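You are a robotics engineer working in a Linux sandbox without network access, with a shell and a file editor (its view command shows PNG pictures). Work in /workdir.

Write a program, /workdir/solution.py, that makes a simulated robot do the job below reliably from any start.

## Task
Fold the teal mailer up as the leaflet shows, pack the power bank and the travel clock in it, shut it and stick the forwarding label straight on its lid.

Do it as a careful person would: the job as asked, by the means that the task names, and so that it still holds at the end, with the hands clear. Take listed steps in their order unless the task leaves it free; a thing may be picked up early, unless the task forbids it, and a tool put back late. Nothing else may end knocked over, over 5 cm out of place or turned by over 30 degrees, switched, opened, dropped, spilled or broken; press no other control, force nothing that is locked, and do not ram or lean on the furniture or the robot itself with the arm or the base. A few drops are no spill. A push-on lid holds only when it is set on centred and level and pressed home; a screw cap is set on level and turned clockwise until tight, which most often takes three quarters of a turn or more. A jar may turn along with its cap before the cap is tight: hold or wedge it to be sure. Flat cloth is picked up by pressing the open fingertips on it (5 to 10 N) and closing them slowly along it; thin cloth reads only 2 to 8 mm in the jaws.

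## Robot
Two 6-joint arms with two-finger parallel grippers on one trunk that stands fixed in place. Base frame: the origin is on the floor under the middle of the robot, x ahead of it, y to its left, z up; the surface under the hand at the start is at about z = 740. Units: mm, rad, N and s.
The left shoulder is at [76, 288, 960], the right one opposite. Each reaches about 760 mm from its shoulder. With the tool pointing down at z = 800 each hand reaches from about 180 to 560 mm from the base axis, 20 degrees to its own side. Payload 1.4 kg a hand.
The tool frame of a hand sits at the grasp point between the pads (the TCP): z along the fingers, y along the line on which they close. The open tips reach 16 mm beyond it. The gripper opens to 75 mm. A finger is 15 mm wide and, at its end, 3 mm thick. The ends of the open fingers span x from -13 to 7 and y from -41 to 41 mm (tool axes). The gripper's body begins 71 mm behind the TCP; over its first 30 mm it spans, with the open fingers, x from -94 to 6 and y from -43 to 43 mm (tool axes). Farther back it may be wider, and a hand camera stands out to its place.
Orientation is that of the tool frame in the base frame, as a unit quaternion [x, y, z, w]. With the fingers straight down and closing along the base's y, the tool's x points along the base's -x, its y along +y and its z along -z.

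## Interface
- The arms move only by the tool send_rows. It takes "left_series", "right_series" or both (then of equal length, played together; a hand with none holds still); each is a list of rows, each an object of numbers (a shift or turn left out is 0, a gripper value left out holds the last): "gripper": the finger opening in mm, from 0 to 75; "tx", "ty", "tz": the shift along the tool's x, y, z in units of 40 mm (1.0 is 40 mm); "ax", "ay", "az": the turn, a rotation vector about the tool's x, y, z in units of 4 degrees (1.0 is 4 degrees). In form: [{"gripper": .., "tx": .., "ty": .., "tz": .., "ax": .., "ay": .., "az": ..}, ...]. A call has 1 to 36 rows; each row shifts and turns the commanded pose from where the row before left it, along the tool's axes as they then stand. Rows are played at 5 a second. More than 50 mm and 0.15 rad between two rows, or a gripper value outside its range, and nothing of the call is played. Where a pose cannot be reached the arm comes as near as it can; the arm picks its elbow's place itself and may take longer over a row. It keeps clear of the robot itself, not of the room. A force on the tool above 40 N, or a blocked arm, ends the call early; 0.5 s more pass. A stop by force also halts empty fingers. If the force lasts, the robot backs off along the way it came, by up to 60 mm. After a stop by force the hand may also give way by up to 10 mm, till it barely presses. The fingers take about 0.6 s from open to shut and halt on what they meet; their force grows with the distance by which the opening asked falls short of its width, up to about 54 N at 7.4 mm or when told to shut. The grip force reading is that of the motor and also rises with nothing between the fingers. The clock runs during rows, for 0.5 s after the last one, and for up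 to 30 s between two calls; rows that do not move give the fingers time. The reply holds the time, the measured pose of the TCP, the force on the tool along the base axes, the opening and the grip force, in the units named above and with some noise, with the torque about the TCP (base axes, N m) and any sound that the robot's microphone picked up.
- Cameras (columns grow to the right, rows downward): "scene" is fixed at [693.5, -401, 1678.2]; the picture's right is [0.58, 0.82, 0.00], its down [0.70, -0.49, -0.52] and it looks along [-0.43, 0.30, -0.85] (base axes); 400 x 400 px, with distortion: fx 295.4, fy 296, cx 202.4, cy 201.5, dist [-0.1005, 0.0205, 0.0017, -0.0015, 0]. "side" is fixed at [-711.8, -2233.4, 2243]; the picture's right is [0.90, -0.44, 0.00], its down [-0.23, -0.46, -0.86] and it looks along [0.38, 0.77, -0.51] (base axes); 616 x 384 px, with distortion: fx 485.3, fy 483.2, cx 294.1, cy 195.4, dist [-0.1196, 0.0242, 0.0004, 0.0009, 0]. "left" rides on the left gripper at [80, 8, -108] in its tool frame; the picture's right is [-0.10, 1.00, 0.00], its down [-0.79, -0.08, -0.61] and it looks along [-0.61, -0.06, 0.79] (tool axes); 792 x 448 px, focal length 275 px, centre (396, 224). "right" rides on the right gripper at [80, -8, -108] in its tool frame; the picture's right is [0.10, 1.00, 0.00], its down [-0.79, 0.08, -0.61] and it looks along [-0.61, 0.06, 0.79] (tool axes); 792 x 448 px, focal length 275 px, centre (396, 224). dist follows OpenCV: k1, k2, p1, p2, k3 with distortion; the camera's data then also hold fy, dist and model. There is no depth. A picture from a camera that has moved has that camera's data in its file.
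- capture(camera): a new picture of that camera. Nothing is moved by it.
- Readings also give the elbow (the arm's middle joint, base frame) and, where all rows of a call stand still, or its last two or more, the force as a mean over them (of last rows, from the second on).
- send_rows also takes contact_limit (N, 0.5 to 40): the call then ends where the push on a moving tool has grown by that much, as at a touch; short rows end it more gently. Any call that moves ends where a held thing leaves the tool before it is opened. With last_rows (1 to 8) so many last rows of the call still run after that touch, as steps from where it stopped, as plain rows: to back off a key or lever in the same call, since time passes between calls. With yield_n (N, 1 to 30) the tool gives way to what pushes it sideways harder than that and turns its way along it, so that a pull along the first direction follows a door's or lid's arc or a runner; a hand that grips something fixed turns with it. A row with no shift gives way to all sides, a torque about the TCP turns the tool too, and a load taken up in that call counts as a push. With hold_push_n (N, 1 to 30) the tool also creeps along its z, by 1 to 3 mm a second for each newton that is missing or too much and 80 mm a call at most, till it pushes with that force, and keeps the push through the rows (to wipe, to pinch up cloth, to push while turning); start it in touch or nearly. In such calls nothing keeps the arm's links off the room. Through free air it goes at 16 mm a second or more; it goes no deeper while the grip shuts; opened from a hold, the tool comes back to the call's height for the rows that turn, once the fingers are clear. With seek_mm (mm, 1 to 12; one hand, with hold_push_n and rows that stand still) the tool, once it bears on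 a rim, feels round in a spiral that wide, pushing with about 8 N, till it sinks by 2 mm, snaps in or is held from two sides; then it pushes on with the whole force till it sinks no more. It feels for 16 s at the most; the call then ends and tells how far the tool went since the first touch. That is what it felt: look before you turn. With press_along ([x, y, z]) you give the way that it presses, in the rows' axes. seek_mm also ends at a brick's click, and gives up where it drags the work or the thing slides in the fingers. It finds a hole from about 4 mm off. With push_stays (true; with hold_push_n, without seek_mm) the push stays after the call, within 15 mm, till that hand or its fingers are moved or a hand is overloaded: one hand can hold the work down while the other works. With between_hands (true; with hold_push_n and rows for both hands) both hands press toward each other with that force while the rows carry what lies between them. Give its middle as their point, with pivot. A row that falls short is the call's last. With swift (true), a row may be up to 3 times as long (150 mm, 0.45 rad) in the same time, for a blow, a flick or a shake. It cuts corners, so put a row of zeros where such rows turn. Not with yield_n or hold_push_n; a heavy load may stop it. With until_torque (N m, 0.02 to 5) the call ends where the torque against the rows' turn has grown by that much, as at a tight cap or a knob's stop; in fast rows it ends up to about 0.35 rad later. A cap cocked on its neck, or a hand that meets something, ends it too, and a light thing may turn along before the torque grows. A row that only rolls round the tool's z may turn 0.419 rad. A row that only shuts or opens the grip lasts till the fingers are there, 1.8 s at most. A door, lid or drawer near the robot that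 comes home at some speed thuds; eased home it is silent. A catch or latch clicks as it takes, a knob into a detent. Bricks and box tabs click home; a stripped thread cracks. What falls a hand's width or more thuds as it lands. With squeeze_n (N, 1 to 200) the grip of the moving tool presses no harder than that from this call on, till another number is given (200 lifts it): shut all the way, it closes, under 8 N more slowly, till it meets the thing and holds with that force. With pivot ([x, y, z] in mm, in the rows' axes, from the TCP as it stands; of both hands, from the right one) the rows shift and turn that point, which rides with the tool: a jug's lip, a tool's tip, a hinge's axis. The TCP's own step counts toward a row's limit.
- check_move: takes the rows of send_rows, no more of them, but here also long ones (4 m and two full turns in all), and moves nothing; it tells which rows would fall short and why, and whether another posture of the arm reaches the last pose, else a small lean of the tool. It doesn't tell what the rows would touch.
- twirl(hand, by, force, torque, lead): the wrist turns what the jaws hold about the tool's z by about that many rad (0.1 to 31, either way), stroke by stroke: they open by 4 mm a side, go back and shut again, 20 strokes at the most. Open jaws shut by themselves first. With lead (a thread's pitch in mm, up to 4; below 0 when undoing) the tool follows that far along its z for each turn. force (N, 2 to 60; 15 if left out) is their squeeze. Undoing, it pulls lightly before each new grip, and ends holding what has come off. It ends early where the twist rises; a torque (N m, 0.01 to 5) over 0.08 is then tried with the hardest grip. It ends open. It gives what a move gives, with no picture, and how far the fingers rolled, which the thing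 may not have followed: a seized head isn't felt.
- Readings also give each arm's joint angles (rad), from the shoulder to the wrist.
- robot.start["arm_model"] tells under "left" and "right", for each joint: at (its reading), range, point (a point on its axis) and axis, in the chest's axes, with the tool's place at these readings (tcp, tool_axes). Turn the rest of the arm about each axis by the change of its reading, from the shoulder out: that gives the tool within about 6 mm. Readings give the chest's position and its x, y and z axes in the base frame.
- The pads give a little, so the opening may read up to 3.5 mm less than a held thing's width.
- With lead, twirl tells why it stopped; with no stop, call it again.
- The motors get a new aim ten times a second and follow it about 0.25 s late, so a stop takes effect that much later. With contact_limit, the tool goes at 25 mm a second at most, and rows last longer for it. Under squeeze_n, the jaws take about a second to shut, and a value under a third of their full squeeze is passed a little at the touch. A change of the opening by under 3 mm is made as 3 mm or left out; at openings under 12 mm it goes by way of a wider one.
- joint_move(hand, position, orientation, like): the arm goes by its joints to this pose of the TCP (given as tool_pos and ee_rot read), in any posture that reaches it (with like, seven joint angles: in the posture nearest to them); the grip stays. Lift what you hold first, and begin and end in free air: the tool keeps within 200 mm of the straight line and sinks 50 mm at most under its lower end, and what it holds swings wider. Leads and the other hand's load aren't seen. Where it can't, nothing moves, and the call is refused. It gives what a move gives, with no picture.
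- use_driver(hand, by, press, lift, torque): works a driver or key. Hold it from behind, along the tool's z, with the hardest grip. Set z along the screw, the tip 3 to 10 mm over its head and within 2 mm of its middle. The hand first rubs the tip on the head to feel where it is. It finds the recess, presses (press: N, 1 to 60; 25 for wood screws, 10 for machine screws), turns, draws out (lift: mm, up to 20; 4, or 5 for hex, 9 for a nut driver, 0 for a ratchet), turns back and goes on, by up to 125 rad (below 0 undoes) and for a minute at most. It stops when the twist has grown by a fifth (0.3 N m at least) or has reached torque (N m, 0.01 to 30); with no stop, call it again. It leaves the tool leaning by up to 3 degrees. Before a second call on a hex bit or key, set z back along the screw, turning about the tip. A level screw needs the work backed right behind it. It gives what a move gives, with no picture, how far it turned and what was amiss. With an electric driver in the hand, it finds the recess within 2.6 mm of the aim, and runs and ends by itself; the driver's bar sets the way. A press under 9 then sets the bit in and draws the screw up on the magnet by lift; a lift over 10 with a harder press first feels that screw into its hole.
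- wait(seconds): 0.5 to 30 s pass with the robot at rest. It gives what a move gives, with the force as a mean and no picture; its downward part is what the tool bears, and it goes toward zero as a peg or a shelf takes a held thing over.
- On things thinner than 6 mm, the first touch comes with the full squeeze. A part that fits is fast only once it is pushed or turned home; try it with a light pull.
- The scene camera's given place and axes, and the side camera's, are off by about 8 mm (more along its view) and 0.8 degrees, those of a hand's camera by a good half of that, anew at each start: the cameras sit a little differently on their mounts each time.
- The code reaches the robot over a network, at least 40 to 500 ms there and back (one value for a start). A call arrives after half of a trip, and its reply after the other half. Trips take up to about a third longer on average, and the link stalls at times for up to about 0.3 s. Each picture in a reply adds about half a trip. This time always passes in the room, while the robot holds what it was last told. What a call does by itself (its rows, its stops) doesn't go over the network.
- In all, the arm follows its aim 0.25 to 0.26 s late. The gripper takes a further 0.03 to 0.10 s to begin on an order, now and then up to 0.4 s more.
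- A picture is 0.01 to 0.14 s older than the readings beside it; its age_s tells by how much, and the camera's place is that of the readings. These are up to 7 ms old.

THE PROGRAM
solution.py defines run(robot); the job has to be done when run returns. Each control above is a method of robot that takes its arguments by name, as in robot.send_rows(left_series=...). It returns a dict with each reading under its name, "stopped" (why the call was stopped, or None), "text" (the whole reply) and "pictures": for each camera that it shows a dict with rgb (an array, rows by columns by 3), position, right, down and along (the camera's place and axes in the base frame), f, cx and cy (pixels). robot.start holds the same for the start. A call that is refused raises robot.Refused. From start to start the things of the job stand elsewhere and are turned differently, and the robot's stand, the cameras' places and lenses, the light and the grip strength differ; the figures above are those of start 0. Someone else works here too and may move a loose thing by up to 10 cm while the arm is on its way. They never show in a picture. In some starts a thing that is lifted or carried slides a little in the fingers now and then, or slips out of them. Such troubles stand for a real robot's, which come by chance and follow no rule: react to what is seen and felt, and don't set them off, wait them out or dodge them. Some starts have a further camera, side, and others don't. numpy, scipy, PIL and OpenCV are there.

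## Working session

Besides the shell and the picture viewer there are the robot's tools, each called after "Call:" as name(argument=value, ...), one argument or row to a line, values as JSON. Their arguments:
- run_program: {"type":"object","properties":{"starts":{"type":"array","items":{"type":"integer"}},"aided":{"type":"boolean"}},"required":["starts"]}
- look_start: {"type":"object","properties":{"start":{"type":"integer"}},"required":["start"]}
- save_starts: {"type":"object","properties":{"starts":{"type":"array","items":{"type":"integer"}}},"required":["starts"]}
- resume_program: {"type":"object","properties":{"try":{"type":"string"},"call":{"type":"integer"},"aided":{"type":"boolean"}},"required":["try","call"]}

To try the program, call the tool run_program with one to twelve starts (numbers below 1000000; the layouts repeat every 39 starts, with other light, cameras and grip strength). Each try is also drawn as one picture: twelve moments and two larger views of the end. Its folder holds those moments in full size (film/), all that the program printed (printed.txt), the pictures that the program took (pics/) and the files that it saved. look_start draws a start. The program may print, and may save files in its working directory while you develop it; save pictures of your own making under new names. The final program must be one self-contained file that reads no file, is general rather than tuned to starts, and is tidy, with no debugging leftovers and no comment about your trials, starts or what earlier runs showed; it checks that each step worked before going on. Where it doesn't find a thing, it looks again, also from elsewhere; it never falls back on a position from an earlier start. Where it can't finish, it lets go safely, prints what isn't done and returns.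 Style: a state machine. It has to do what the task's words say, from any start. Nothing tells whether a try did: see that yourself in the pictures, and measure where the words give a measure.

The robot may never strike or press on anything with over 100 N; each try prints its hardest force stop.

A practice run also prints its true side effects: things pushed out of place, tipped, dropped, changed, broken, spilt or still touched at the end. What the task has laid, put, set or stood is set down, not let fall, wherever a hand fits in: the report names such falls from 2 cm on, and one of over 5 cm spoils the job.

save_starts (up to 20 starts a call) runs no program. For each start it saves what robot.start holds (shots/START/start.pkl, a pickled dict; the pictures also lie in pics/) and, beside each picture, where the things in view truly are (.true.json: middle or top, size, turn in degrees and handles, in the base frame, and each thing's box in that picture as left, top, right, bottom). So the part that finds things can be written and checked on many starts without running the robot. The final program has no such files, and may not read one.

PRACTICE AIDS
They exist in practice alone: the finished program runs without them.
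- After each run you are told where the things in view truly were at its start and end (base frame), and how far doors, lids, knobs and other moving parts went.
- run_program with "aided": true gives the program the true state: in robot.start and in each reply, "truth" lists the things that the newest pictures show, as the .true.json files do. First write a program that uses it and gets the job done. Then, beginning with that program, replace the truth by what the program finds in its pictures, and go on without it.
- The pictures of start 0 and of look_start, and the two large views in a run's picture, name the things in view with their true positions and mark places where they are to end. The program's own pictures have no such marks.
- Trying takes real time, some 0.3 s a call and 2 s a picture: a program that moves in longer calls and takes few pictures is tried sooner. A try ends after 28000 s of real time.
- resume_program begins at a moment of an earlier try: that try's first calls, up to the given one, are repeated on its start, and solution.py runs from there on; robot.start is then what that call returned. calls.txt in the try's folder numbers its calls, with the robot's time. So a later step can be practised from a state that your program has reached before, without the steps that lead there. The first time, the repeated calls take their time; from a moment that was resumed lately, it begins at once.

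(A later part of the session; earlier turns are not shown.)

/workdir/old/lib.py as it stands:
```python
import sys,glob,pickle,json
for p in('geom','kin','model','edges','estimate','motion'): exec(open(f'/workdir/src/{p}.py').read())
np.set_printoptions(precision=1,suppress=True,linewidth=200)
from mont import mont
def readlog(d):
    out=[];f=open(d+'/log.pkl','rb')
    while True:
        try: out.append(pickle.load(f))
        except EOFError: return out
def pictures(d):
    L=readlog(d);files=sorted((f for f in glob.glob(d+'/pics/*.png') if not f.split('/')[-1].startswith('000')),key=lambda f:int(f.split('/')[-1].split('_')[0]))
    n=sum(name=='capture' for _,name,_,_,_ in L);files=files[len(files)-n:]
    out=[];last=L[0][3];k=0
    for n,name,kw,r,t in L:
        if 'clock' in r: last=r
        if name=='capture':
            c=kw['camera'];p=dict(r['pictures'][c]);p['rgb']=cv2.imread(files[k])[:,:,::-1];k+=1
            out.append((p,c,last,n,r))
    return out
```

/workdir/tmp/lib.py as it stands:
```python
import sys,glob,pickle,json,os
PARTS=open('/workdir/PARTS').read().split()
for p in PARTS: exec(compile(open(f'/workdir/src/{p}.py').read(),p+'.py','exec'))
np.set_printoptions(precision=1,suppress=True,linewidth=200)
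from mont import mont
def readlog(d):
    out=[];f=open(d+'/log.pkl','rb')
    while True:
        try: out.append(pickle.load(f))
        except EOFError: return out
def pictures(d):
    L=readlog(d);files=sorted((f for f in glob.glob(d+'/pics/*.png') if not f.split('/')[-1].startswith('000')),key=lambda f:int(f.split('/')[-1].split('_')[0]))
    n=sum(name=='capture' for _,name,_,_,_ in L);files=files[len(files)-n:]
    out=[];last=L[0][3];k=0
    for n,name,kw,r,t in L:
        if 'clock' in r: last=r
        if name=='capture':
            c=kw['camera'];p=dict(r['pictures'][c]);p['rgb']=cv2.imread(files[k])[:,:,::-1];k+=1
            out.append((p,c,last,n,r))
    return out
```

```bash
cd /workdir/tmp; cat gs.py ck.py why.py ed.py; cat fake.py | head -120; cat all.sh
```

```text
from why import *
import time
def glob_search(j,works,holds,shape,tag,hands=HANDS):
    P=j.planner; t=time.process_time()
    places=np.array(list(itertools.product(range(300,481,30),range(-200,201,40),range(-270,90,12))),float)
    with P.ignoring(i.name for i in j.items):
        cl=np.concatenate([P.clearance(p,shape) for p in np.array_split(places,20)]); out=[]; n=0
        outl=[f.outline(shape)[1] for f in works]
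        for p,c in zip(places[cl>10],cl[cl>10]):
            for h in hands:
                if max(P.arms[h].model.solve(box_at(p)@o,exact=False)[1].min(1).max() for o in outl)<3: continue
                n+=1; sc,m,w,hd=P.pair(works,holds,box_at(p),shape,h)
                if w and P.clearance(p,w.shapes)>8: out.append((m,c,p,w,hd))
    print(tag,(cl>10).sum(),n,len(out),f'{time.process_time()-t:.0f}s')
    for m,c,p,w,hd in sorted(out,key=lambda o:-o[0])[:9]: print('   ',p,round(m),round(c),works.index(w.family),text(w))
def back(angles): return [Family(wall_stroke('back_ear'+e,*angles,aloft=True),side=[-s],lean=range(-38,-13,6),along=[100*s],slope=[50],middle=[0],last=[-25]) for e,s in SIGN.items()]
if __name__=='__main__':
    if sys.argv[1]=='a':
        j=loadck('123_start78',244); sh=j.belief.shape
        glob_search(j,[Family(flap_stroke('front'),side=BOTH,lean=(20,30,40,50),along=(-50,-25,25,50))],[],sh,'78 front')
        sh=BLANK.changed(sh,front=90,front_earL=-30,front_earR=-30); glob_search(j,back((108,52)),FRONT_CLAMP,sh,'78 raise back')
    else:
        j=loadck('123_start61',251); sh=j.belief.shape; print(SIGN)
        glob_search(j,back((108,52)),FRONT_CLAMP,sh,'61 raise back'); glob_search(j,back((156,92)),FRONT_CLAMP,sh,'61 fold back')
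from lib import *
_d=os.getcwd(); os.chdir('/workdir/tmp'); exec(compile(open('/workdir/src/dev.py').read(),'dev.py','exec')); os.chdir(_d)
def loadck(run,call):
    d=glob.glob(f'/workdir/runs/{run}*')[0]; L=Loader(open(f'{d}/ck_{call}.pkl','rb')); L.robot=None; n,truth,dd=L.load()
    j=Job.__new__(Job); j.__dict__.update(dd); j.truth=truth; j.dir=d; return j
def shots_of(j,d=None,first=0,last=9999):
    out={}
    for p,c,r,n,rr in pictures(d or j.dir):
        if c in HANDS and first<=n<=last:
            for a in j.arms.values(): a.read(r); a.resync()
            s=Shot(j.arms[c],j.arms[c].q,[a.balls[0] for a in j.arms.values()],cv2.GaussianBlur(np.ascontiguousarray(p['rgb']),(0,0),.7)); s.truth={t['name']:t for t in rr.get('truth',[])}; out[n]=s
    return out
from builtins import print
from ck import *
def nm(i): return ('finger%d'%(i%18) if i<36 else 'palm%d'%(i-36) if i<len(Bulk.HAND) else 'arm%d'%(i-len(Bulk.HAND)))
def explain(s,bx,P):
    arm=P.arms[s.hand]; out=[]
    for n,leg in s.legs.items():
        base=frame(None,leg.raised*UP)@bx
        q,spare=arm.model.solve(base@leg.poses,exact=False);balls=Bulk.centres(arm.model.links(q),leg.openings)
        urged=q+arm.model.strain(q,rotate(bx[:3,:3],leg.forces),leg.point)
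        card=(BLANK.gaps(base@BLANK.frames(leg.shape),balls)-Bulk.RADII+2)*Bulk.CARE;card[:,leg.touches,:Bulk.FINGERS]=np.inf
        room=P.work_gaps(balls);i=np.unravel_index(card.argmin(),card.shape);j=np.unravel_index(room.argmin(),room.shape)
        jt=np.minimum(q-arm.chain.limits[:,0],arm.chain.limits[:,1]-q)[spare.argmin()].argmin()
        out+=[(spare.min(),f'{n} spare j{jt}@{spare.argmin()}'),(arm.model.spare(urged).min()+4,n+' urged'),(card.min(),f'{n} card@{i[0]} {BLANK.names[i[1]]} {nm(i[2])}'),(room.min(),f'{n} room@{j[0]} {nm(j[1])}'),(P.body_gap(Bulk.centres(arm.chain.forward(urged),leg.openings)).min(),n+' body')]
    out.append((s.gap_to(P.arms[OTHER[s.hand]].balls)-7,'other'))
    return '; '.join(f'{v:.0f} {t}' for v,t in sorted(out)[:3])
def why(j,fams,hand,k=4,place=None,shape=None):
    P=j.planner; bx=j.belief.box() if place is None else box_at(place); shape=j.belief.shape if shape is None else shape; out=[]
    for fam in fams:
        cost,poses=fam.outline(shape); spare=P.arms[hand].model.solve(bx@poses,exact=False)[1].min(1)
        for r in np.argsort(-spare)[:400]:
            s=P.rate(Stroke(fam,r,hand,shape),bx); s.alone=s.margin; s.margin=min(s.margin,s.gap_to(P.arms[OTHER[hand]].balls)-7 if place is None else 99); out.append(s)
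    for s in sorted(out,key=lambda s:-s.margin)[:k]: print('  ',text(s),'|',explain(s,bx,P))
if __name__=='__main__':
    for run,call,fams,hand in (('115_start44',196,FOLD_EAR['back_earR'].works,'right'),('115_start46',331,FOLD_BACK.works,'right'),('115_start49',378,NUDGE['L'],'left')):
        j=loadck(run,call); print(run,j.belief.place,text(j.hold),{k:round(j.belief.angle(k)) for k in BLANK.names if abs(j.belief.angle(k))>3}); why(j,fams,hand)
def sub(path, a, b, count=1):
    path='/workdir/src/'+path+'.py'; s = open(path).read(); assert a in s, (path, a); open(path, 'w').write(s.replace(a, b, count))
def swap(path, start, end, new):
    path='/workdir/src/'+path+'.py'; s = open(path).read(); i=s.index(start); j=s.index(end,i+len(start)) if end else len(s); open(path,'w').write(s[:i]+new+s[j:])
from g1 import *
import time, traceback
class FLens(Lens):
    def __init__(s,p):
        Lens.__init__(s,p); s.k=list(p.get('dist',[0]*5))
    def project(s,P):
        f=P[...,:2]/np.maximum(P[...,2:],1); r=np.minimum((f**2).sum(-1,keepdims=True),1.5)
        return f*(1+s.k[0]*r+s.k[1]*r*r)*s.focal+s.centre
class FShot:
    def __init__(s,p):
        s.lens=FLens(p); s.camera=frame(np.array([p['right'],p['down'],p['along']]).T,p['position']); s.image=np.ascontiguousarray(p['rgb'][...,:3])
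    def hidden(s,P): return np.zeros(P.shape[:-1],bool)
def ground(job,st):
    g=Ground([FShot(p) for p in st['pictures'].values()],job.belief.box()@BLANK.frames(job.belief.shape),job.planner.blocks.values())
    free=g.room>0
    free[:int((470-60)/6),:int((580+780)/6)]=True
    g.room=6*ndimage.distance_transform_edt(ndimage.binary_fill_holes(free)); g.right=(0,min(np.polyval(g.right,450),-520)); g.near=(0,min(np.polyval(g.near,0),310)); return g
class FRig(Rig):
    calls=rows=shots=0
    def play(s,moves,rest=0,**o):
        s.calls+=1
        for h,(c,op) in moves.items():
            a=s.arms[h]; st=a.even(c,op); s.rows+=len(st)+rest; a.q=a.q_command=st[-1][0]; a.width=a.opening=st[-1][1]
        return True
    def pause(s,t): pass
    def shot(s,h): s.shots+=1; return Shot(s.arms[h],s.arms[h].q,[a.balls[0] for a in s.arms.values()])
Arm.commands=lambda s,path,forces=None,point=None: np.array(path).reshape(-1,6)
Thing.stays=lambda s,*a:True
class Robot:
    class Refused(Exception): pass
def text(st): return st.hand[0]+' '+' '.join(f'{k}={v[0]:.0f}' for k,v in st.values.items())+f' m={st.margin:.0f}' if st else '-'
RESULT=dict(front_earL=24)
class Fake(Job):
    def __init__(s,n,verbose):
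        r=Robot(); r.start=st=pickle.load(open(f'/workdir/shots/{n}/start.pkl','rb')); Job.__init__(s,r); s.rig.__class__=FRig; s.verbose=verbose; s.notes=[]; s.n=n
        s.T=T=truths(n); m=T['teal mailer']; s.belief.put((*m['centre'][:2],m['yaw']),1,1)
        for i in s.items:
            t=T[i.name]; i.pose=frame(rot_z(t['yaw']),(*t['centre'][:2],TABLE_Z)); s.planner.blocks[i.name]=i.block
        l,f=T['forwarding label'],T.get('label feeder')
        away=np.subtract(l['centre'],f['centre']) if f else rot_z(l['yaw']-90)[:,0]
        yaw=max((l['yaw']+k for k in (90,270)),key=lambda a:rot_z(a)[:2,0]@away[:2])
        s.label.pose=frame(rot_z(yaw),(*l['centre'][:2],FEEDER_TOP)); s.planner.blocks['feeder']=Block(s.label.pose@frame(None,(-49,0,-38)),(60,60,38))
        s.planner.ground=ground(s,st); s.state=State.RAISE_EAR; s.least={}
        for h in HANDS: s.rig.move(h,frame(DOWN,s.HOME*(1,SIDE[h],1)),WIDE)
    def say(s,*a):
        if s.verbose: print(*a)
    def step(s,state):
        s.say('==',state.name,f'{time.process_time():.0f}s',s.rig.calls); s.pending=state; s.visits[state]+=1
        if state.name==os.environ.get('STOP'): return State.DONE
        if s.visits[state]>14: raise Setback('loop')
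        return getattr(s,state.name.lower())()
    def notice(s,*a): return True
    def inspect(s,*a): return True
    def shut_on(s,*a): pass
    def check_load(s): pass
    def seat(s,st): s.rig.clicks=2; Job.seat(s,st)
    def spot(s,t,shots): s.planner.blocks.setdefault(t.name,t.block) if t is not s.label else 0; return True
    def inside(s,item,shot):
        x=-SLOT if not s.packed else SLOT; s.packed[item.name]=np.array([(x+d,0,17) for d in range(-20,20)]); return True
    def see_label(s,pose,hinge=None):
        s.gaze('right',pose[:3,3],215); return np.eye(4)
    def expect(s,**k):
        for n,a in k.items(): s.belief.expect(n,81 if n=='back' and a==86 else a,1)
    def choose(s,*a):
        st=Job.choose(s,*a); s.say('  stroke',text(st)); s.least[s.pending.name]=min(s.least.get(s.pending.name,99),st.margin); return st
    def take(s,hold):
        if not hold.same(s.hold): s.say('  take',text(hold)); s.notes.append('t')
        Job.take(s,hold)
    def carry(s,p,*a): b=s.belief.place; s.notes.append('s'); Job.carry(s,p,*a); s.say('  carry',b,p,s.belief.place)
    def drag(s,p): b=s.belief.place; s.notes.append('d'); Job.drag(s,p); s.say('  drag',b,p,s.belief.place)
    def set_aside(s):
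        i=s.loads['right'].thing; Job.set_aside(s); s.say('  parked',i.name,i.pose[:2,3]); s.notes.append('P')
    def peel_for(s,p,pl):
        r=Job.peel_for(s,p,pl); s.say('  peel',pl,round(r[0],1),text(r[1])); s.least['peel']=r[1].margin if r[1] else -9; return r
    def draw_out(s,i): b=i.pose[:2,3]; Job.draw_out(s,i); s.say('  drawn',i.name,b,i.pose[:2,3]); s.notes.append('D')
    def grasp(s,*a):
        st=Job.grasp(s,*a); s.say('  grasp',a[0].name,text(st[1])); return st
def one(n,verbose=False):
    t=time.process_time(); j=Fake(n,verbose); err=''
    try: j.run()
    except Exception as e: err=f'{j.pending.name}: {e} '+' '.join(f'{x.name}' for x in traceback.extract_tb(e.__traceback__)[3:])
    print(n,f'{time.process_time()-t:.0f}s calls {j.rig.calls}+{j.rig.shots} rows {j.rig.rows}',dict(Counter(j.notes)),{k:round(float(v),1) for k,v in j.least.items() if v<4},err,flush=True); return j
if __name__=='__main__':
    a=sys.argv[1:]; v='-v' in a
    for n in [int(x) for x in a if x!='-v'] or range(39): j=one(n,v)
#!/bin/bash
cd /workdir/tmp; export OMP_NUM_THREADS=1 OPENBLAS_NUM_THREADS=1
L=${@:-$(seq 0 38)}; echo $L | tr ' ' '\n' | xargs -P 2 -n 1 python3 fake.py > all.txt 2>&1; sort -n all.txt | cut -c1-200
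```

```bash
cd /workdir; cat src/dev.py; grep -vE "^\s*$" runs/123_start76/dev.txt | head -70 | cut -c1-220
```

```text
import pickle, time, sys, os, warnings, traceback
np.set_printoptions(precision=1, suppress=True, linewidth=200)
DEV = open('dev.txt', 'w')
G = globals()

class Log:
    def __init__(s, robot, n=0):
        s.robot = robot; s.start = robot.start; s.Refused = robot.Refused; s.n = n; s.truth = {}
        s.f = open('log.pkl', 'wb'); s.dump('start', {}, robot.start)
    def dump(s, name, kw, r):
        r = dict(r); r['pictures'] = {c: {k: v for k, v in p.items() if k != 'rgb'} for c, p in r.get('pictures', {}).items()}
        s.now = {t['name']: t for t in r.get('truth', [])}; s.truth.update(s.now); s.clock = r.get('clock', getattr(s, 'clock', 0))
        pickle.dump((s.n, name, kw, r, time.time()), s.f); s.f.flush()
        for l in r.get('text', '').split('\n'):
            if 'short' in l or 'stopped' in l or 'hear' in l or 'left the' in l: print('   !!', s.n, l[:150], file=DEV, flush=True)
    def __getattr__(s, name):
        def call(**kw):
            s.n += 1
            r = getattr(s.robot, name)(**kw); s.dump(name, kw, r); return r
        return call

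SHORT = {'teal mailer ' + k: v for k, v in {'front wall': 'front', 'back wall': 'back', 'lid': 'lid', 'tuck flap': 'tuck', **{f'{a} {b}': c + d for a, d in (('left', 'L'), ('right', 'R')) for b, c in (('front ear', 'front_ear'), ('back ear', 'back_ear'), ('lid wing', 'wing'), ('outer wall', 'outer'), ('wall top', 'top'), ('inner wall', 'inner'))}}.items()}
def mailer(now):
    m, t = now.get('teal mailer'), now.get('teal mailer inside top')
    return m or (t and dict(t, tilt=t.get('tilt', 0), centre=[round(v) for v in t['centre'] - rot_z(t['yaw']) @ (0, 4, 2)])) or {}
def brief(k): return k.replace('ront', '').replace('ack', '').replace('_ear', 'e').replace('uter', '').replace('nner', '').replace('top', 't').replace('ing', '')
def true_angles(log): return {SHORT[n]: t['now'] for n, t in log.now.items() if n in SHORT}
def registry():
    out = {}
    def walk(key, v):
        if isinstance(v, Family): out.setdefault(key, v)
        elif isinstance(v, Fold): walk(key + ('w',), v.works)
        elif isinstance(v, list): [walk(key + (i,), x) for i, x in enumerate(v)]
        elif isinstance(v, dict): [walk(key + (i,), x) for i, x in v.items()]
    for k, v in list(G.items()):
        if k.isupper() and k != 'G': walk((k,), v)
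    return out
class Saver(pickle.Pickler):
    def persistent_id(s, o):
        if isinstance(o, Family): return next((('f', k) for k, v in registry().items() if v is o), ('none',))
        if isinstance(o, Log): return ('robot',)
        if isinstance(o, type) and G.get(o.__name__) is o: return ('g', o.__name__)
class Loader(pickle.Unpickler):
    def persistent_load(s, p): return registry()[p[1]] if p[0] == 'f' else G[p[1]] if p[0] == 'g' else s.robot if p[0] == 'robot' else None
def text(st): return st.hand[0] + ' ' + ' '.join(f'{k}={v[0]:.0f}' for k, v in st.values.items()) + f' m={st.margin:.0f}' if st else '-'

class Dev(Job):
    SPY = False
    def say(s, *a): print(s.rig.robot.n, *a, file=DEV, flush=True)
    def save(s, name=None):
        log = s.rig.robot; d = {k: v for k, v in s.__dict__.items() if k != 'troubles' and not callable(v)}; s.rig.__dict__.pop('play', None)
        Saver(open(f'ck_{name or log.n}.pkl', 'wb')).dump((log.n, log.truth, d))
    @classmethod
    def load(cls, robot, path):
        log = Log(robot); L = Loader(open(path, 'rb')); L.robot = log; log.n, log.truth, d = L.load()
        s = cls.__new__(cls); s.__dict__.update(d); [s.__dict__.setdefault(k, None) for k in ('latest', 'staged')]; s.planner.__dict__.setdefault('failures', Counter()); s.rig.__dict__.setdefault('clicks', 0); [a.read(robot.start) for a in s.arms.values() if not hasattr(a, 'friction') and setattr(a, 'friction', a.model.friction(a.q))]; s.troubles = Setback, robot.Refused; return s
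    def step(s, state):
        s.state = state; s.save(); s.say('==', state.name, f'cpu {time.process_time():.0f} clock {s.rig.robot.clock:.0f}')
        if state.name in STOP or s.visits[State.RECOVER] >= PATIENCE and state is State.RECOVER: return State.DONE
        def wrapped(f):
            def g():
                try: return f()
                except s.troubles as e:
                    s.say('XX', e, ' '.join(f'{x.name}:{x.lineno}' for x in traceback.extract_tb(e.__traceback__)[1:] if x.name not in ('g', 'call'))); s.spy('at trouble', force=True); raise
            return g
        name = state.name.lower(); setattr(s, name, wrapped(getattr(s, name)))
        try: return Job.step(s, state)
        finally: delattr(s, name)
    def status(s):
        log = s.rig.robot; m = mailer(log.now); t = true_angles(log); b = s.belief; out = f'{b.place}'
        if m: out += f" d{np.r_[b.place[:2] - m['centre'][:2], wrap(b.place[2] - m['yaw'])].round()}" + (f" TILT {m['tilt']}" if m['tilt'] > 2 else '') + (f" t{b.mean[b.PLACE][2:5] - (741.4, 0, 0)}" if np.abs(b.mean[b.PLACE][3:5]).max() > .9 else '')
        for k in BLANK.names:
            done = k[-1] in s.rolled and k[:4] != 'wing' and abs(t.get(k, 90) - 90) < 12 and abs(b.angle(k) - 90) < 12
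            if (abs(b.angle(k)) > 5 or abs(t.get(k, 0)) > 5) and not done: out += f' {brief(k)}={b.angle(k):.0f}' + '?' * int(b.doubt(k) > 3) + (f'({t[k]:.0f})' if k in t and abs(t[k] - b.angle(k)) > 3 else '')
        return out
    def spy(s, tag, hand=None, force=False):
        if (s.SPY is True or s.state.name in (s.SPY or ()) or force) and 'truth' in s.rig.robot.start:
            log = s.rig.robot; log.capture(camera='scene'); m = mailer(log.now)
            s.say('  spy', tag, *([apply(inverse(s.belief.box()) @ s.arms[hand].tool, TIP_END), 'w', s.arms[hand].width, 'F', s.belief.box()[:3, :3].T @ s.arms[hand].force] if hand else []), m.get('centre'), m.get('yaw'), m.get('tilt'),
                  ' '.join(f'{brief(k)}={v:.0f}' for k, v in sorted(true_angles(log).items()) if abs(v) > 5.5 and not (k[-1] in s.rolled and k[:4] != 'wing')), s.true_label() if 'LABEL' in s.state.name else '')
    def learn(s, shots, *a, **k):
        f = s.belief.interpret; keep = []
        s.belief.interpret = lambda *a: keep.append(f(*a)) or keep[0]
        try: ok = Job.learn(s, shots, *a, **k)
        finally: del s.belief.interpret
        a = np.concatenate([e.agreement() for e in keep[0][2]])
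        s.say('  look', shots[0].hand[0], len(a), f'{a.mean():.2f}' if len(a) else '', s.status() if ok else 'NO'); return ok
    def choose(s, *a):
        st = Job.choose(s, *a); s.say(' stroke', text(st)); return st
    def grasp(s, *a):
        st = Job.grasp(s, *a); s.say(' grasp', text(st[1])); return st
    def take(s, hold):
        if not hold.same(s.hold): s.say(' take', text(hold))
        Job.take(s, hold)
    def carry(s, place, *a):
        b = s.belief.place; Job.carry(s, place, *a); s.say(' carry', b, place, s.belief.place)
    def drag(s, place):
        s.say(' drag', s.belief.place, place); Job.drag(s, place)
    def leg(s, stroke, name, *a, **k):
        Job.leg(s, stroke, name, *a, **k)
        if name not in ('near', 'leave'): s.spy(name, stroke.hand)
    def press(s, stroke, name, **k):
        Job.press(s, stroke, name, **k); s.spy(name, stroke.hand)
    def watch(s, hand):
        play = s.rig.play
        def spied(*a, **k):
            r = play(*a, **k); s.spy(str(k), hand); return r
        s.rig.play = spied
    def follow(s, stroke, name, *a, **k):
        o = Job.follow(s, stroke, name, *a, **k); s.spy(f'{name} o{s.belief.box()[:3, :3].T @ o}', stroke.hand); return o
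    def spot(s, thing, shots):
        ok = Job.spot(s, thing, shots); T = s.rig.robot.truth.get(thing.name)
        if len(shots) == 1: s.say('  spot', thing.name, *([thing.pose[:2, 3], round(heading(thing.pose[:3, 0]))] if ok else ['NO']), *([T['centre'], T['yaw']] if T else []))
        return ok
    def inside(s, item, shot):
        ok = Job.inside(s, item, shot); s.say('  inside', item.name, len(s.packed.get(item.name, [])), s.packed[item.name].mean(0) if ok else ''); return ok
    def see_label(s, *a):
        e = Job.see_label(s, *a)
        s.say('  label', *([] if e is None else [e[:2, 3], round(heading(e[:3, 0]), 1)]), 'true', s.true_label()); return e
    def true_label(s):
        log = s.rig.robot; l, m = log.now.get('forwarding label'), mailer(log.now)
        return f"{apply(inverse(frame(rot_z(m['yaw']), m['centre'])), l['centre'])} {wrap(2 * (l['yaw'] - m['yaw'])) / 2}" if l and m else ''
    def chart(s, shots):
        Job.chart(s, shots); T = s.rig.robot.truth
        for t in s.items + [s.label]: s.say('  thing', t.name, *([] if t.pose is None else [t.pose[:2, 3], round(heading(t.pose[:3, 0]))]), *([T[t.name]['centre'], T[t.name]['yaw']] if t.name in T else []))
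        s.say('  ground', np.polyval(s.planner.ground.near, [-400, 400]), np.polyval(s.planner.ground.right, [400, 650]))

STOP, RESUME, PATIENCE = [], None, 0
def print(*a, file=None, **k):
    if file: __import__('builtins').print(*a, file=file, **k)
def trial(job): job.run()
def run(robot):
    try:
        job = Dev.load(robot, RESUME) if RESUME else Dev(Log(robot))
        trial(job); job.say('end', f'cpu {time.process_time():.0f} clock {job.rig.robot.clock:.0f}')
    except Exception: print(''.join(l for l in traceback.format_exc().splitlines(True) if not l.strip().startswith(('~', '^')))[-1200:], file=DEV, flush=True)
0 == SURVEY cpu 1 clock 0
9   look l 341 0.97 [375.6   1.4 -88.4] d[-1. -8. -4.]
9   look r 342 0.96 [378.  -5. -87.] d[  1. -14.  -3.]
9   look l 158 0.99 [377.2  -2.8 -87. ] d[  0. -12.  -3.]
9   look r 114 0.98 [378.   -3.8 -86.7] d[  1. -13.  -3.]
9   look l 258 0.98 [375.8  -1.9 -86.2] d[ -1. -11.  -2.]
9   look r 158 0.94 [377.1  -3.3 -85.9] d[  0. -12.  -2.]
9   thing power bank [ 679.6 -149.1] 29 [685.0, -129.0, 748.0] -148.0
9   thing travel clock [ 356.3 -349.3] 96 [367.0, -344.0, 749.0] -83.0
9   thing forwarding label [511.7 259.7] 166 [504.0, 278.0, 815.0] -104.0
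9   ground [203.1 221.7] [-553.4 -563. ]
12   look l 167 0.97 [375.9  -3.5 -85.7] d[ -1. -12.  -2.]
15   look l 223 0.97 [377.8  -5.6 -85.9] d[  1. -15.  -2.]
17   look l 226 0.98 [377.9  -5.6 -86. ] d[  1. -15.  -2.]
19   look l 220 0.96 [378.   -6.2 -86.1] d[  1. -15.  -2.]
21   look l 148 0.97 [377.7  -5.5 -85.9] d[  1. -14.  -2.]
24   look r 227 0.97 [377.3  -4.6 -85.9] d[  0. -14.  -2.]
27   look r 201 0.97 [374.   -7.7 -86.6] d[ -3. -17.  -3.]
29   look r 195 0.93 [375.2  -6.  -86.5] d[ -2. -15.  -2.]
31   look r 226 0.98 [375.4  -5.8 -86.4] d[ -2. -15.  -2.]
33   look r 116 0.97 [375.5  -5.8 -86.4] d[ -2. -15.  -2.]
33   thing power bank [ 677.4 -153.9] 29 [685.0, -129.0, 748.0] -148.0
33   thing travel clock [ 351.6 -355. ] 96 [367.0, -344.0, 749.0] -83.0
33   thing forwarding label [511.3 256.5] 165 [504.0, 278.0, 815.0] -104.0
33   ground [197.3 223.1] [-564. -564.]
33 == RAISE_EAR cpu 10 clock 94
33  stroke r x=168 y=291 facing=180 lean=45 m=14
35   spot power bank [ 678.9 -152.2] 29 [685.0, -129.0, 748.0] -148.0
44   spot power bank [ 682.2 -152.9] 31 [686.0, -129.0, 748.0] -147.0
44  stroke r x=167 y=296 facing=180 lean=45 m=11
46   spot power bank [ 677.2 -151.9] 30 [686.0, -129.0, 748.0] -147.0
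   !! 52 stopped in row 8 (right hand): the force on the tool passed its limit at 40 N (the readings are from after the stop); the commanded pose is now the me
52 XX a move ended early: stopped in row 8 (right hand): the force on the tool passed its limit at 40 N (the readings are from after the stop); the commanded pose is now the measured one raise_ear:2442 stage:2351 site:23
53   spy at trouble [377.0, 9.0, 741.0] -84.0 0  
53 == RECOVER cpu 11 clock 141
65   look l 335 0.98 [372.5  -6.2 -86.2] d[ -5. -15.  -2.]
65   look r 333 0.97 [372.8  -6.7 -86.3] d[ -4. -16.  -2.]
65   look l 242 0.98 [374.4  -4.9 -86.3] d[ -3. -14.  -2.]
65   look r 257 0.99 [375.1  -8.4 -86.2] d[ -2. -17.  -2.]
65 == RAISE_EAR cpu 13 clock 161
66  stroke r x=165 y=293 facing=180 lean=45 m=13
68   spot power bank [ 679.1 -152.2] 30 [688.0, -129.0, 748.0] -148.0
75   spot power bank NO [688.0, -128.0, 748.0] -148.0
77   spot power bank [ 684.3 -151.9] 33 [688.0, -128.0, 748.0] -148.0
77  stroke r x=164 y=299 facing=180 lean=45 m=10
79   spot power bank [ 680.1 -150.8] 30 [688.0, -128.0, 748.0] -148.0
   !! 85 stopped in row 8 (right hand): the force on the tool passed its limit at 40 N (the readings are from after the stop); the commanded pose is now the me
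85 XX a move ended early: stopped in row 8 (right hand): the force on the tool passed its limit at 40 N (the readings are from after the stop); the commanded pose is now the measured one raise_ear:2442 stage:2351 site:23
86   spy at trouble [377.0, 9.0, 741.0] -84.0 0  
86 == RECOVER cpu 13 clock 209
98   look l 335 0.98 [372.6  -7.1 -86.2] d[ -4. -16.  -2.]
98   look r 333 0.98 [373.   -6.7 -86.4] d[ -4. -16.  -2.]
98   look l 242 0.97 [373.5  -5.6 -86.4] d[ -3. -15.  -2.]
98   look r 255 0.99 [374.7  -8.3 -86.2] d[ -2. -17.  -2.]
98 == RAISE_EAR cpu 15 clock 229
99  stroke r x=164 y=296 facing=180 lean=45 m=12
101   spot power bank [ 682.5 -151.5] 30 [691.0, -128.0, 748.0] -147.0
   !! 107 stopped in row 8 (right hand): the force on the tool passed its limit at 40 N (the readings are from after the stop); the commanded pose is now the me
107 XX a move ended early: stopped in row 8 (right hand): the force on the tool passed its limit at 40 N (the readings are from after the stop); the commanded pose is now the measured one raise_ear:2442 stage:2351 site:2
108   spy at trouble [377.0, 9.0, 741.0] -84.0 0  
108 == RECOVER cpu 15 clock 249
120   look l 335 0.97 [373.   -6.4 -86.2] d[ -4. -15.  -2.]
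120   look r 335 0.98 [372.5  -6.7 -86.3] d[ -4. -16.  -2.]
120   look l 243 0.98 [374.   -5.3 -86.4] d[ -3. -14.  -2.]
120   look r 256 0.99 [374.5  -7.8 -86.2] d[ -3. -17.  -2.]
120 == RAISE_EAR cpu 17 clock 269
121  stroke r x=164 y=298 facing=180 lean=45 m=11
123   spot power bank [ 683.9 -150.9] 30 [692.0, -128.0, 748.0] -147.0
131   spot power bank [ 688.5 -151.2] 31 [694.0, -128.0, 748.0] -147.0
131  stroke r x=164 y=304 facing=180 lean=45 m=8
```

```bash
cd /workdir/tmp; export OMP_NUM_THREADS=1; cat rd.py cmdq.py; python3 rd.py 123_start76 33 52; python3 cmdq.py 123_start76 33 52 right; ls ../runs/123_start76/ ../runs/123_start76/pics | head -60
```

```text
from lib import *
d=glob.glob(f'/workdir/runs/{sys.argv[1]}*')[0]; a,b=map(int,sys.argv[2:4])
for n,name,kw,r,t in readlog(d):
    if a<=n<=b and name=='send_rows':
        for h in HANDS:
            if h+'_series' in kw:
                rows=kw[h+'_series']; sh=40*np.array([[x['tx'],x['ty'],x['tz']] for x in rows])
                print(n,h[0],len(rows),'sum',sh.sum(0),'pos',np.array(r[h+'_tool_pos']),'F',np.array(r[h+'_contact_force']),'w',r[h+'_grip_width'],{k:v for k,v in kw.items() if 'series' not in k})
from lib import *
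def trace(d,h):
    L=readlog(d); st=L[0][3]
    for p in st['pictures'].values(): p['rgb']=np.zeros((448,792,3),np.uint8)
    arm=Arm(h,st); C=arm.stated.copy()
    for n,name,kw,r,t in L[1:]:
        if 'clock' not in r or name=='capture': continue
        arm.read(r); Cs=[]
        for row in kw.get(h+'_series',[]):
            C=C@frame(rot_exp(np.radians(4*np.array([row['ax'],row['ay'],row['az']]))),40*np.array([row['tx'],row['ty'],row['tz']])); Cs.append(C)
        if Cs:
            Cs=np.array(Cs); qs=arm.chain.refine(Cs,arm.chain.guess(Cs)[0]); yield n,np.degrees(qs),Cs,np.degrees(arm.q),arm.stated,r
        if r.get('stopped') or name=='joint_move': C=arm.stated.copy()
if __name__=='__main__':
    d=glob.glob(f'/workdir/runs/{sys.argv[1]}*')[0]; a,b=map(int,sys.argv[2:4]); h=sys.argv[4]
    for n,qs,Cs,q,T,r in trace(d,h):
        if a<=n<=b: print(n,len(qs),'cmd',qs[-1],Cs[-1,:3,3],'is',q,T[:3,3],r[h+'_contact_force'],r[h+'_torque'])
34 r 26 sum [ 130.9 -279.9  187. ] pos [ 672.8 -133.5  824.2] F [ 6.8  2.7 -1.7] w 23.8 {}
36 r 6 sum [61.2  0.3 45.7] pos [ 674.4 -130.5  785.5] F [1.1 0.4 2.3] w 23.8 {}
37 r 3 sum [-30.5   2.3 -17.3] pos [ 675.3 -130.   786.6] F [ 7.9  2.4 -2.1] w 23.8 {}
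38 r 3 sum [ 2.7 -4.  -4.4] pos [ 673.1 -131.4  787.1] F [ 8.   2.8 -2.3] w 23.8 {}
39 r 3 sum [-19.5   1.9  -3.1] pos [ 678.  -130.7  795.9] F [ 2.3  0.2 -3.1] w 23.8 {}
40 r 10 sum [102.9   0.   35.9] pos [ 677.3 -127.6  778.2] F [0.6 0.3 7.1] w 23.8 {}
41 r 23 sum [ 49.4 -80.7 -63.6] pos [ 602.3 -208.3  763.1] F [6.6 2.1 0.9] w 23.8 {}
42 r 6 sum [-90.9  18.7 -36.5] pos [ 605.2 -204.8  813.2] F [-0.9  0.  -3. ] w 23.8 {}
43 r 29 sum [11.4 18.9 -9.4] pos [ 563.9 -186.2  807.5] F [-5.3 -3.6  0.9] w 74.9 {}
45 r 23 sum [-94.9 -48.4  44.3] pos [ 676.4 -131.   825.4] F [-8.3 -2.4  0.5] w 23.8 {}
47 r 5 sum [46.9  2.8 24.4] pos [ 671.3 -130.2  784.9] F [ 0.  -0.5  2.7] w 23.8 {}
48 r 4 sum [-40.4   3.3 -20.3] pos [ 671.7 -129.6  787.7] F [-1.9 -1.2 -2.7] w 23.8 {}
49 r 3 sum [-4.2 -0.4 -1.1] pos [ 672.5 -129.6  789. ] F [ 0.  -0.4 -2.4] w 23.8 {}
50 r 3 sum [-2.2  0.1 -0.4] pos [ 677.7 -128.2  797.5] F [-0.3 -1.7 -2.2] w 23.8 {}
51 r 10 sum [101.2  -8.8  34. ] pos [ 675.9 -130.2  778.1] F [2.2 0.9 6.4] w 23.8 {}
52 r 22 sum [ 48.5 -78.1 -62.2] pos [ 647.6 -164.4  764. ] F [-1.9 -0.7  2.6] w 23.8 {}
34 26 cmd [15.9 57.8 60.6 12.8 94.3  6.8] [ 676.9 -132.3  846. ] is [16.2 60.2 59.7 13.7 95.2  6.4] [ 672.8 -133.5  824.2] [6.8, 2.7, -1.7] [-0.07, 0.02, -0.01]
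36 6 cmd [16.2 65.3 62.   7.2 93.9  5.5] [ 668.6 -131.   769.9] is [16.3 64.4 60.6  8.4 94.8  6.1] [ 674.4 -130.5  785.5] [1.1, 0.4, 2.3] [-0.01, 0.07, -0.05]
37 3 cmd [16.2 61.9 62.5  6.8 93.7  5.3] [ 677.2 -127.9  803.8] is [16.2 64.3 60.9  7.8 94.3  5.7] [ 675.3 -130.   786.6] [7.9, 2.4, -2.1] [-0.01, 0.07, -0.08]
38 3 cmd [16.2 61.3 62.7  8.6 95.2  6.5] [ 672.8 -132.7  804.6] is [16.2 63.7 61.7  7.8 94.6  5.9] [ 673.1 -131.4  787.1] [8.0, 2.8, -2.3] [0.05, -0.06, 0.08]
39 3 cmd [16.2 61.2 60.4  8.7 95.2  6.5] [ 683.3 -129.6  821.1] is [16.2 63.5 60.5  8.3 94.7  6. ] [ 678.  -130.7  795.9] [2.3, 0.2, -3.1] [0.01, -0.06, 0.04]
40 10 cmd [16.6 68.1 63.9  9.7 93.8  5.5] [ 638.4 -134.9  723. ] is [16.4 65.  62.4  4.2 94.4  5.7] [ 677.3 -127.6  778.2] [0.6, 0.3, 7.1] [-0.01, 0.04, -0.03]
41 23 cmd [ 8.6 49.2 99.4 -8.2 91.1  0.5] [ 572.6 -225.2  741.4] is [  9.6  49.4  97.2 -13.4  90.3   1.2] [ 602.3 -208.3  763.1] [6.6, 2.1, 0.9] [-0.04, -0.06, -0.05]
42 6 cmd [ 9.9 41.2 95.2 -4.6 89.6  1.1] [ 607.7 -202.4  829.8] is [ 9.8 43.  95.7 -6.  89.8  1.3] [ 605.2 -204.8  813.2] [-0.9, 0.0, -3.0] [0.01, -0.06, -0.05]
43 29 cmd [  25.6   60.2   63.6   54.1  116.7 -102. ] [ 562.2 -185.2  802.2] is [  25.2   59.1   64.1   53.6  115.9 -101.5] [ 563.9 -186.2  807.5] [-5.3, -3.6, 0.9] [0.1, -0.02, -0.03]
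45 23 cmd [15.9 62.6 56.1 14.2 94.2  6.8] [ 681.7 -131.3  820.8] is [16.2 61.4 57.  15.3 94.8  6.4] [ 676.4 -131.   825.4] [-8.3, -2.4, 0.5] [-0.07, 0.08, 0.03]
47 5 cmd [16.9 65.  62.5  7.1 96.2  7.5] [ 666.5 -129.1  770.1] is [16.6 63.8 62.1  7.7 95.6  6.9] [ 671.3 -130.2  784.9] [0.0, -0.5, 2.7] [-0.03, 0.07, 0.05]
48 4 cmd [16.9 61.7 60.9  8.5 96.2  7.7] [ 679.1 -125.2  813.4] is [16.6 63.4 62.2  7.6 95.6  7.3] [ 671.7 -129.6  787.7] [-1.9, -1.2, -2.7] [0.02, -0.02, 0.06]
49 3 cmd [16.9 61.6 60.4  8.7 96.2  6.5] [ 681.1 -125.5  817.3] is [16.5 63.4 62.   7.7 95.6  7.2] [ 672.5 -129.6  789. ] [0.0, -0.4, -2.4] [0.06, -0.02, 0.02]
50 3 cmd [16.9 61.6 60.1  8.8 96.2  6.3] [ 682.2 -125.3  819.2] is [16.6 63.3 60.8  8.  95.6  6.7] [ 677.7 -128.2  797.5] [-0.3, -1.7, -2.2] [0.08, -0.06, 0.06]
51 10 cmd [16.7 67.8 64.4  9.6 96.   7.5] [ 638.  -138.6  723.4] is [16.5 64.7 62.8  4.4 96.   7. ] [ 675.9 -130.2  778.1] [2.2, 0.9, 6.4] [-0.08, 0.03, 0.06]
52 22 cmd [ 9.  49.  99.9 -8.4 92.1  1.5] [ 570.8 -224.8  741.5] is [14.2 59.4 75.7 -0.5 95.8  5.9] [ 647.6 -164.4  764. ] [-1.9, -0.7, 2.6] [0.04, 0.04, 0.04]
../runs/123_start76/:
calls.txt
ck_0.pkl
ck_108.pkl
ck_120.pkl
ck_151.pkl
ck_163.pkl
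ck_205.pkl
ck_217.pkl
ck_219.pkl
ck_229.pkl
ck_231.pkl
ck_33.pkl
ck_53.pkl
ck_65.pkl
ck_86.pkl
ck_98.pkl
dev.txt
film
film.png
log.pkl
pics
printed.txt
solution.py

../runs/123_start76/pics:
000_left.json
000_left.png
000_right.json
000_right.png
000_scene.json
000_scene.png
000_side.json
000_side.png
002_left.json
002_left.png
003_right.json
003_right.png
006_left.json
006_left.png
007_right.json
007_right.png
009_left.json
009_left.png
010_right.json
010_right.png
015_left.json
015_left.png
019_left.json
019_left.png
022_left.json
022_left.png
025_left.json
025_left.png
028_left.json
028_left.png
033_right.json
033_right.png
037_right.json
037_right.png
```

```bash
cd /workdir; cat src/kin.py src/body.py
```

```text
# ---------------------------------------------------------------- arm kinematics

JOINTS = [0, 1, 3, 4, 5, 6]
DOWN = np.diag([-1.0, 1.0, -1.0])
WRIST = np.array([-43.9, 0.0, -166.0])


class Chain:
    """The nominal chain of one arm, as the motors' readings describe it."""
    SHOULDER, UPPER, FOREARM, CROOK, KNUCKLE = 20.0, 264.0, 244.9, 60.0, 74.1

    def __init__(self, model, chest, side):
        self.side = side
        self.at = np.array(model['at'])[JOINTS]
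        self.limits = np.array(model['range'])[JOINTS]
        self.points = apply(chest, np.array(model['point'])[JOINTS])
        self.axes = unit(np.array(model['axis'])[JOINTS] @ chest[:3, :3].T)
        self.tool = chest @ frame(orthonormal(np.array(model['tool_axes']).T), model['tcp'])
        self.foot = np.r_[self.points[0, :2], self.points[1, 2]]

    def forward(self, q):
        """Tool frame, joint points and joint axes."""
        turns = turn(self.axes, np.degrees(q - self.at))
        R, t = np.eye(3), np.zeros(3)
        points, axes = np.empty((2,) + q.shape + (3,))
        for i in range(6):
            points[..., i, :], axes[..., i, :] = R @ self.points[i] + t, R @ self.axes[i]
            R = R @ turns[..., i, :, :]
            t = points[..., i, :] - R @ self.points[i]
        return frame(R, t) @ self.tool, points, axes

    def guess(self, goal):
        """Joint angles for tool frames in closed form, and how far the arm could still stretch (mm)."""
        x, z = goal[..., :3, 0], goal[..., :3, 2]
        wrist = apply(goal, WRIST) - self.foot
        swing = heading(wrist)
        radial, lateral = vectors(cos(swing), sin(swing), 0), vectors(-sin(swing), cos(swing), 0)
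        pitch = np.arctan2((z * radial).sum(-1), z[..., 2]) % (2 * np.pi)
        tilt = np.arcsin(np.clip((z * lateral).sum(-1), -1, 1))
        out = (wrist * radial).sum(-1) - self.SHOULDER - self.KNUCKLE * np.sin(pitch)
        up = wrist[..., 2] - self.KNUCKLE * np.cos(pitch)
        span, lower = np.hypot(out, up), np.hypot(self.FOREARM, self.CROOK)
        elbow = np.arccos(np.clip((span ** 2 - self.UPPER ** 2 - lower ** 2) / (2 * self.UPPER * lower), -1, 1))
        shoulder = np.arctan2(out, up) - np.arctan2(lower * np.sin(elbow), self.UPPER + lower * np.cos(elbow))
        elbow = elbow + np.arctan2(self.CROOK, self.FOREARM)
        unrolled = np.cos(pitch)[..., None] * radial - np.sin(pitch)[..., None] * UP
        roll = np.arctan2((cross(unrolled, x) * z).sum(-1), (unrolled * x).sum(-1))
        q = [-self.side * np.radians(swing), shoulder, elbow, pitch - shoulder - elbow,
             np.pi / 2 + self.side * tilt, -self.side * roll]
        return np.stack(q, -1), self.UPPER + lower - span

    def refine(self, goal, q):
        """Joint angles for tool frames, from angles that are nearly right."""
        for _ in range(3):
            T, points, axes = self.forward(q)
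            twist = cross(np.swapaxes(T[..., :3, :3], -1, -2), np.swapaxes(goal[..., :3, :3], -1, -2)).sum(-2) / 2
            error = np.concatenate([goal[..., :3, 3] - T[..., :3, 3], 200 * twist], -1)
            J = np.concatenate([cross(axes, T[..., None, :3, 3] - points), 200 * axes], -1)
            q = q + np.linalg.solve(J @ np.swapaxes(J, -1, -2) + 20 * np.eye(6), J @ error[..., None])[..., 0]
        return q


def camera_mount(side):
    """The hand camera's nominal frame in the tool frame; side is +1 for the left hand."""
    axes = [[-0.0975 * side, 0.9952, 0], [-0.7867, -0.077 * side, -0.6125], [-0.6095, -0.06 * side, 0.7905]]
    return frame(orthonormal(np.array(axes).T), [80, 7.9 * side, -107.8])


class ArmModel:
    """Where the tool and its camera truly are, given the motors' angles and the arm's error terms.

    The terms: base shift and tilt (6), joint zeros (6), sag per unit load (6), play (6), camera mount (6).
    """
    SIZE = 30
    MEAN = np.r_[0, 0, -2, 0, -0.5, 0, np.zeros(6), 0, 0.03, 0.21, 0.46, 0.45, 0,
                 -0.17, -0.06, -0.02, 0, -0.08, -0.02, np.zeros(6)]
    SPREAD = np.r_[3, 3, 5, 0.6, 0.6, 0.3, 2.5, 1.5, 1.5, 3, 2, 2, 0.01, 0.05, 0.1, 0.25, 0.25, 0.01,
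                   np.full(6, 0.06), 4, 4, 9, 0.5, 0.5, 0.5]
    USUAL_LOAD = np.array([0, 8, 5, 0, 0, 0])
    MASSES = np.triu(np.tile([1.3, 1.0, 0.45, 0.4, 0.7], (6, 1)), -1)
    STIFFNESS = np.array([55, 70, 70, 22, 12, 12.0])
    SHUNNED = np.array([0, 0, 0, 3, 6, 0])

    def __init__(self, chain):
        self.chain = chain
        self.mount = camera_mount(chain.side)
        self.terms = self.MEAN.copy()

    def load(self, q):
        """Gravity's torque on each joint beyond the usual (N m), from rough link masses."""
        T, points, axes = self.chain.forward(q)
        hand = apply(T, (-40, 0, -100))[..., None, :]
        centres = np.concatenate([(points[..., 1:5, :] + points[..., 2:6, :]) / 2, hand], -2)
        lever = self.MASSES @ centres - self.MASSES.sum(1)[:, None] * points
        return 0.00981 * cross(lever, axes)[..., 2] - self.USUAL_LOAD

    def friction(self, q):
        """How far each joint must be urged before it moves."""
        return np.radians((0.33, 0.15, 0.15, 0.45, 0.62, 0.5) + (0, 0.115, 0.11, 0.2, 0, 0) * np.abs(self.load(q) + self.USUAL_LOAD))

    def base(self, terms):
        return placed(rot_exp(np.radians(terms[3:6])), self.chain.points[0] + terms[:3], self.chain.points[0])

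    def bend(self, terms, load, lean):
        return np.radians(terms[6:12] + terms[12:18] * load + terms[18:24] * lean)

    def links(self, q, lean=0.0):
        """The true tool frame, joint points and joint axes."""
        base = self.base(self.terms)
        T, points, axes = self.chain.forward(q + self.bend(self.terms, self.load(q), lean))
        return base @ T, apply(base, points), axes @ base[:3, :3].T

    def true_mount(self, terms):
        return self.mount @ frame(rot_exp(np.radians(terms[27:30])), terms[24:27])

    def camera(self, terms, q, load, lean):
        """The camera's frame, and its shift and turn (base axes) per unit of each term."""
        base = self.base(terms)
        T, points, axes = self.chain.forward(q + self.bend(terms, load, lean))
        C = base @ T @ self.true_mount(terms)
        points, axes = apply(base, points), axes @ base[:3, :3].T

        def turns(about, through):
            return np.radians(np.r_[cross(about, C[:3, 3] - through).T, about.T])
        joints = turns(axes, points)
        return C, np.c_[np.eye(6, 3), turns(np.eye(3), points[0]), joints, joints * load, joints * lean,
                        np.r_[C[:3, :3], np.zeros((3, 3))], turns(C[:3, :3].T, C[:3, 3])]

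    def solve(self, goal, exact=True):
        """Motor angles that bring the tool truly to these frames, and the margin to the arm's limits (degrees)."""
        goal = inverse(self.base(self.terms)) @ goal
        links, stretch = self.chain.guess(goal)
        q = links - self.bend(self.terms, 0.0, 0.0)
        if exact:
            q = self.chain.refine(goal, links) - self.bend(self.terms, self.load(q), 0.0)
        return q, np.min([self.spare(q), self.spare(links), (stretch - 14) / 2], 0)

    def spare(self, q):
        return (np.degrees(np.minimum(q - self.chain.limits[:, 0], self.chain.limits[:, 1] - q)) - self.SHUNNED).min(-1)

    def strain(self, q, force, point):
        """How far the soft joints must be urged beyond their angles to bear with a force at a tool point."""
        T, points, axes = self.chain.forward(q)
        return rotate(cross(axes, apply(T, point)[..., None, :] - points), force) / 1000 / self.STIFFNESS


# ---------------------------------------------------------------- the arms' bulk, as balls

class Bulk:
    """Balls that cover an arm: the two fingers, the hand with its camera, the wrist, forearm and upper arm."""
    FINGER = np.array([(-2, 1.5, 13, 3), (3, 1.5, 13, 3), (-8, 3, 4, 4.5), (2, 3, 4, 4.5), (-17, 4, -7, 6), (-7, 4, -7, 6),
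                       (3, 4, -7, 6), (-28, 6, -21, 8), (-13, 6, -21, 8), (3, 6, -21, 8), (-42, 8, -37, 10),
                       (-20, 8, -37, 10), (3, 9, -37, 11), (-80, 10, -55, 12), (-58, 10, -52, 13), (-36, 10, -54, 13),
                       (-15, 10, -54, 13), (4, 10, -54, 13)])
    PALM = np.array([(x, y, -77, 17) for x in (-82, -55, -30, -6) for y in (-30, 0, 30)]
                    + [(-44, 0, z, 31) for z in (-105, -130, -155, -180)] + [(-83, 0, -98, 16)]
                    + [(x, 0, -123, 6) for x in (-5, 8, 21, 34, 47, 60)] + [(83, 0, -120, 21)])
    HAND = np.r_[FINGER, FINGER * (1, -1, 1, 1), PALM]
    FINGERS = 2 * len(FINGER)
    SPREAD = np.r_[np.repeat([0.5, -0.5], len(FINGER)), np.zeros(len(PALM))][:, None] * Y
    RADII = np.r_[HAND[:, 3], 36, 38, 32, 38, 38, np.full(7, 36), np.full(5, 48)]
    LOWER = len(RADII) - 12
    AT_WORK = np.r_[np.maximum(0, 16 + 0.17 * (HAND[:, 2] - 16)), np.zeros(len(RADII) - len(HAND))]
    CARE = 1 + AT_WORK / 9
    LARGE = np.flatnonzero(RADII >= 6)

    @classmethod
    def centres(cls, links, opening):
        T, points, axes = links
        local = cls.HAND[:, :3] + np.asarray(opening, float)[..., None, None] * cls.SPREAD
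        shoulder, elbow, knuckle, motor = (points[..., [i], :] for i in (1, 2, 3, 4))
        wrist, hinge = apply(T, WRIST)[..., None, :], axes[..., [3], :]
        crook = elbow + 60 * unit(cross(hinge, elbow - knuckle) + 0.245 * (knuckle - elbow))
        return np.concatenate([
            local @ np.swapaxes(T[..., :3, :3], -1, -2) + T[..., None, :3, 3],
            wrist + np.c_[[45, 72]] * unit(motor - wrist), (knuckle + motor) / 2, knuckle + np.c_[[15, -15]] * hinge,
            crook + np.c_[np.linspace(0, 0.86, 7)] * (knuckle - crook),
            shoulder + np.c_[np.linspace(0.2, 1, 5)] * (elbow - shoulder)], -2)

    @classmethod
    def between(cls, a, b):
        """The gap from each ball of an arm (.., ball, 3) to another arm in any of its poses."""
        b = b[..., cls.LARGE, :].reshape(-1, 3)
        squared = (a ** 2).sum(-1)[..., None] + (b ** 2).sum(-1) - 2 * a @ b.T
        radii = np.resize(cls.RADII[cls.LARGE], len(b))
        return (np.sqrt(np.maximum(squared, 0)) - radii).min(-1) - cls.RADII


class Block:
    """A thing in the way, as a box with a frame and half sizes."""

    def __init__(self, pose, half):
        self.pose, self.half = pose, np.array(half, float)

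    def gaps(self, points):
        return np.linalg.norm(np.maximum(np.abs(apply(inverse(self.pose), points)) - self.half, 0), axis=-1)


STAND = Block(frame(None, (0, 0, 805)), (156, 417, 45))
```

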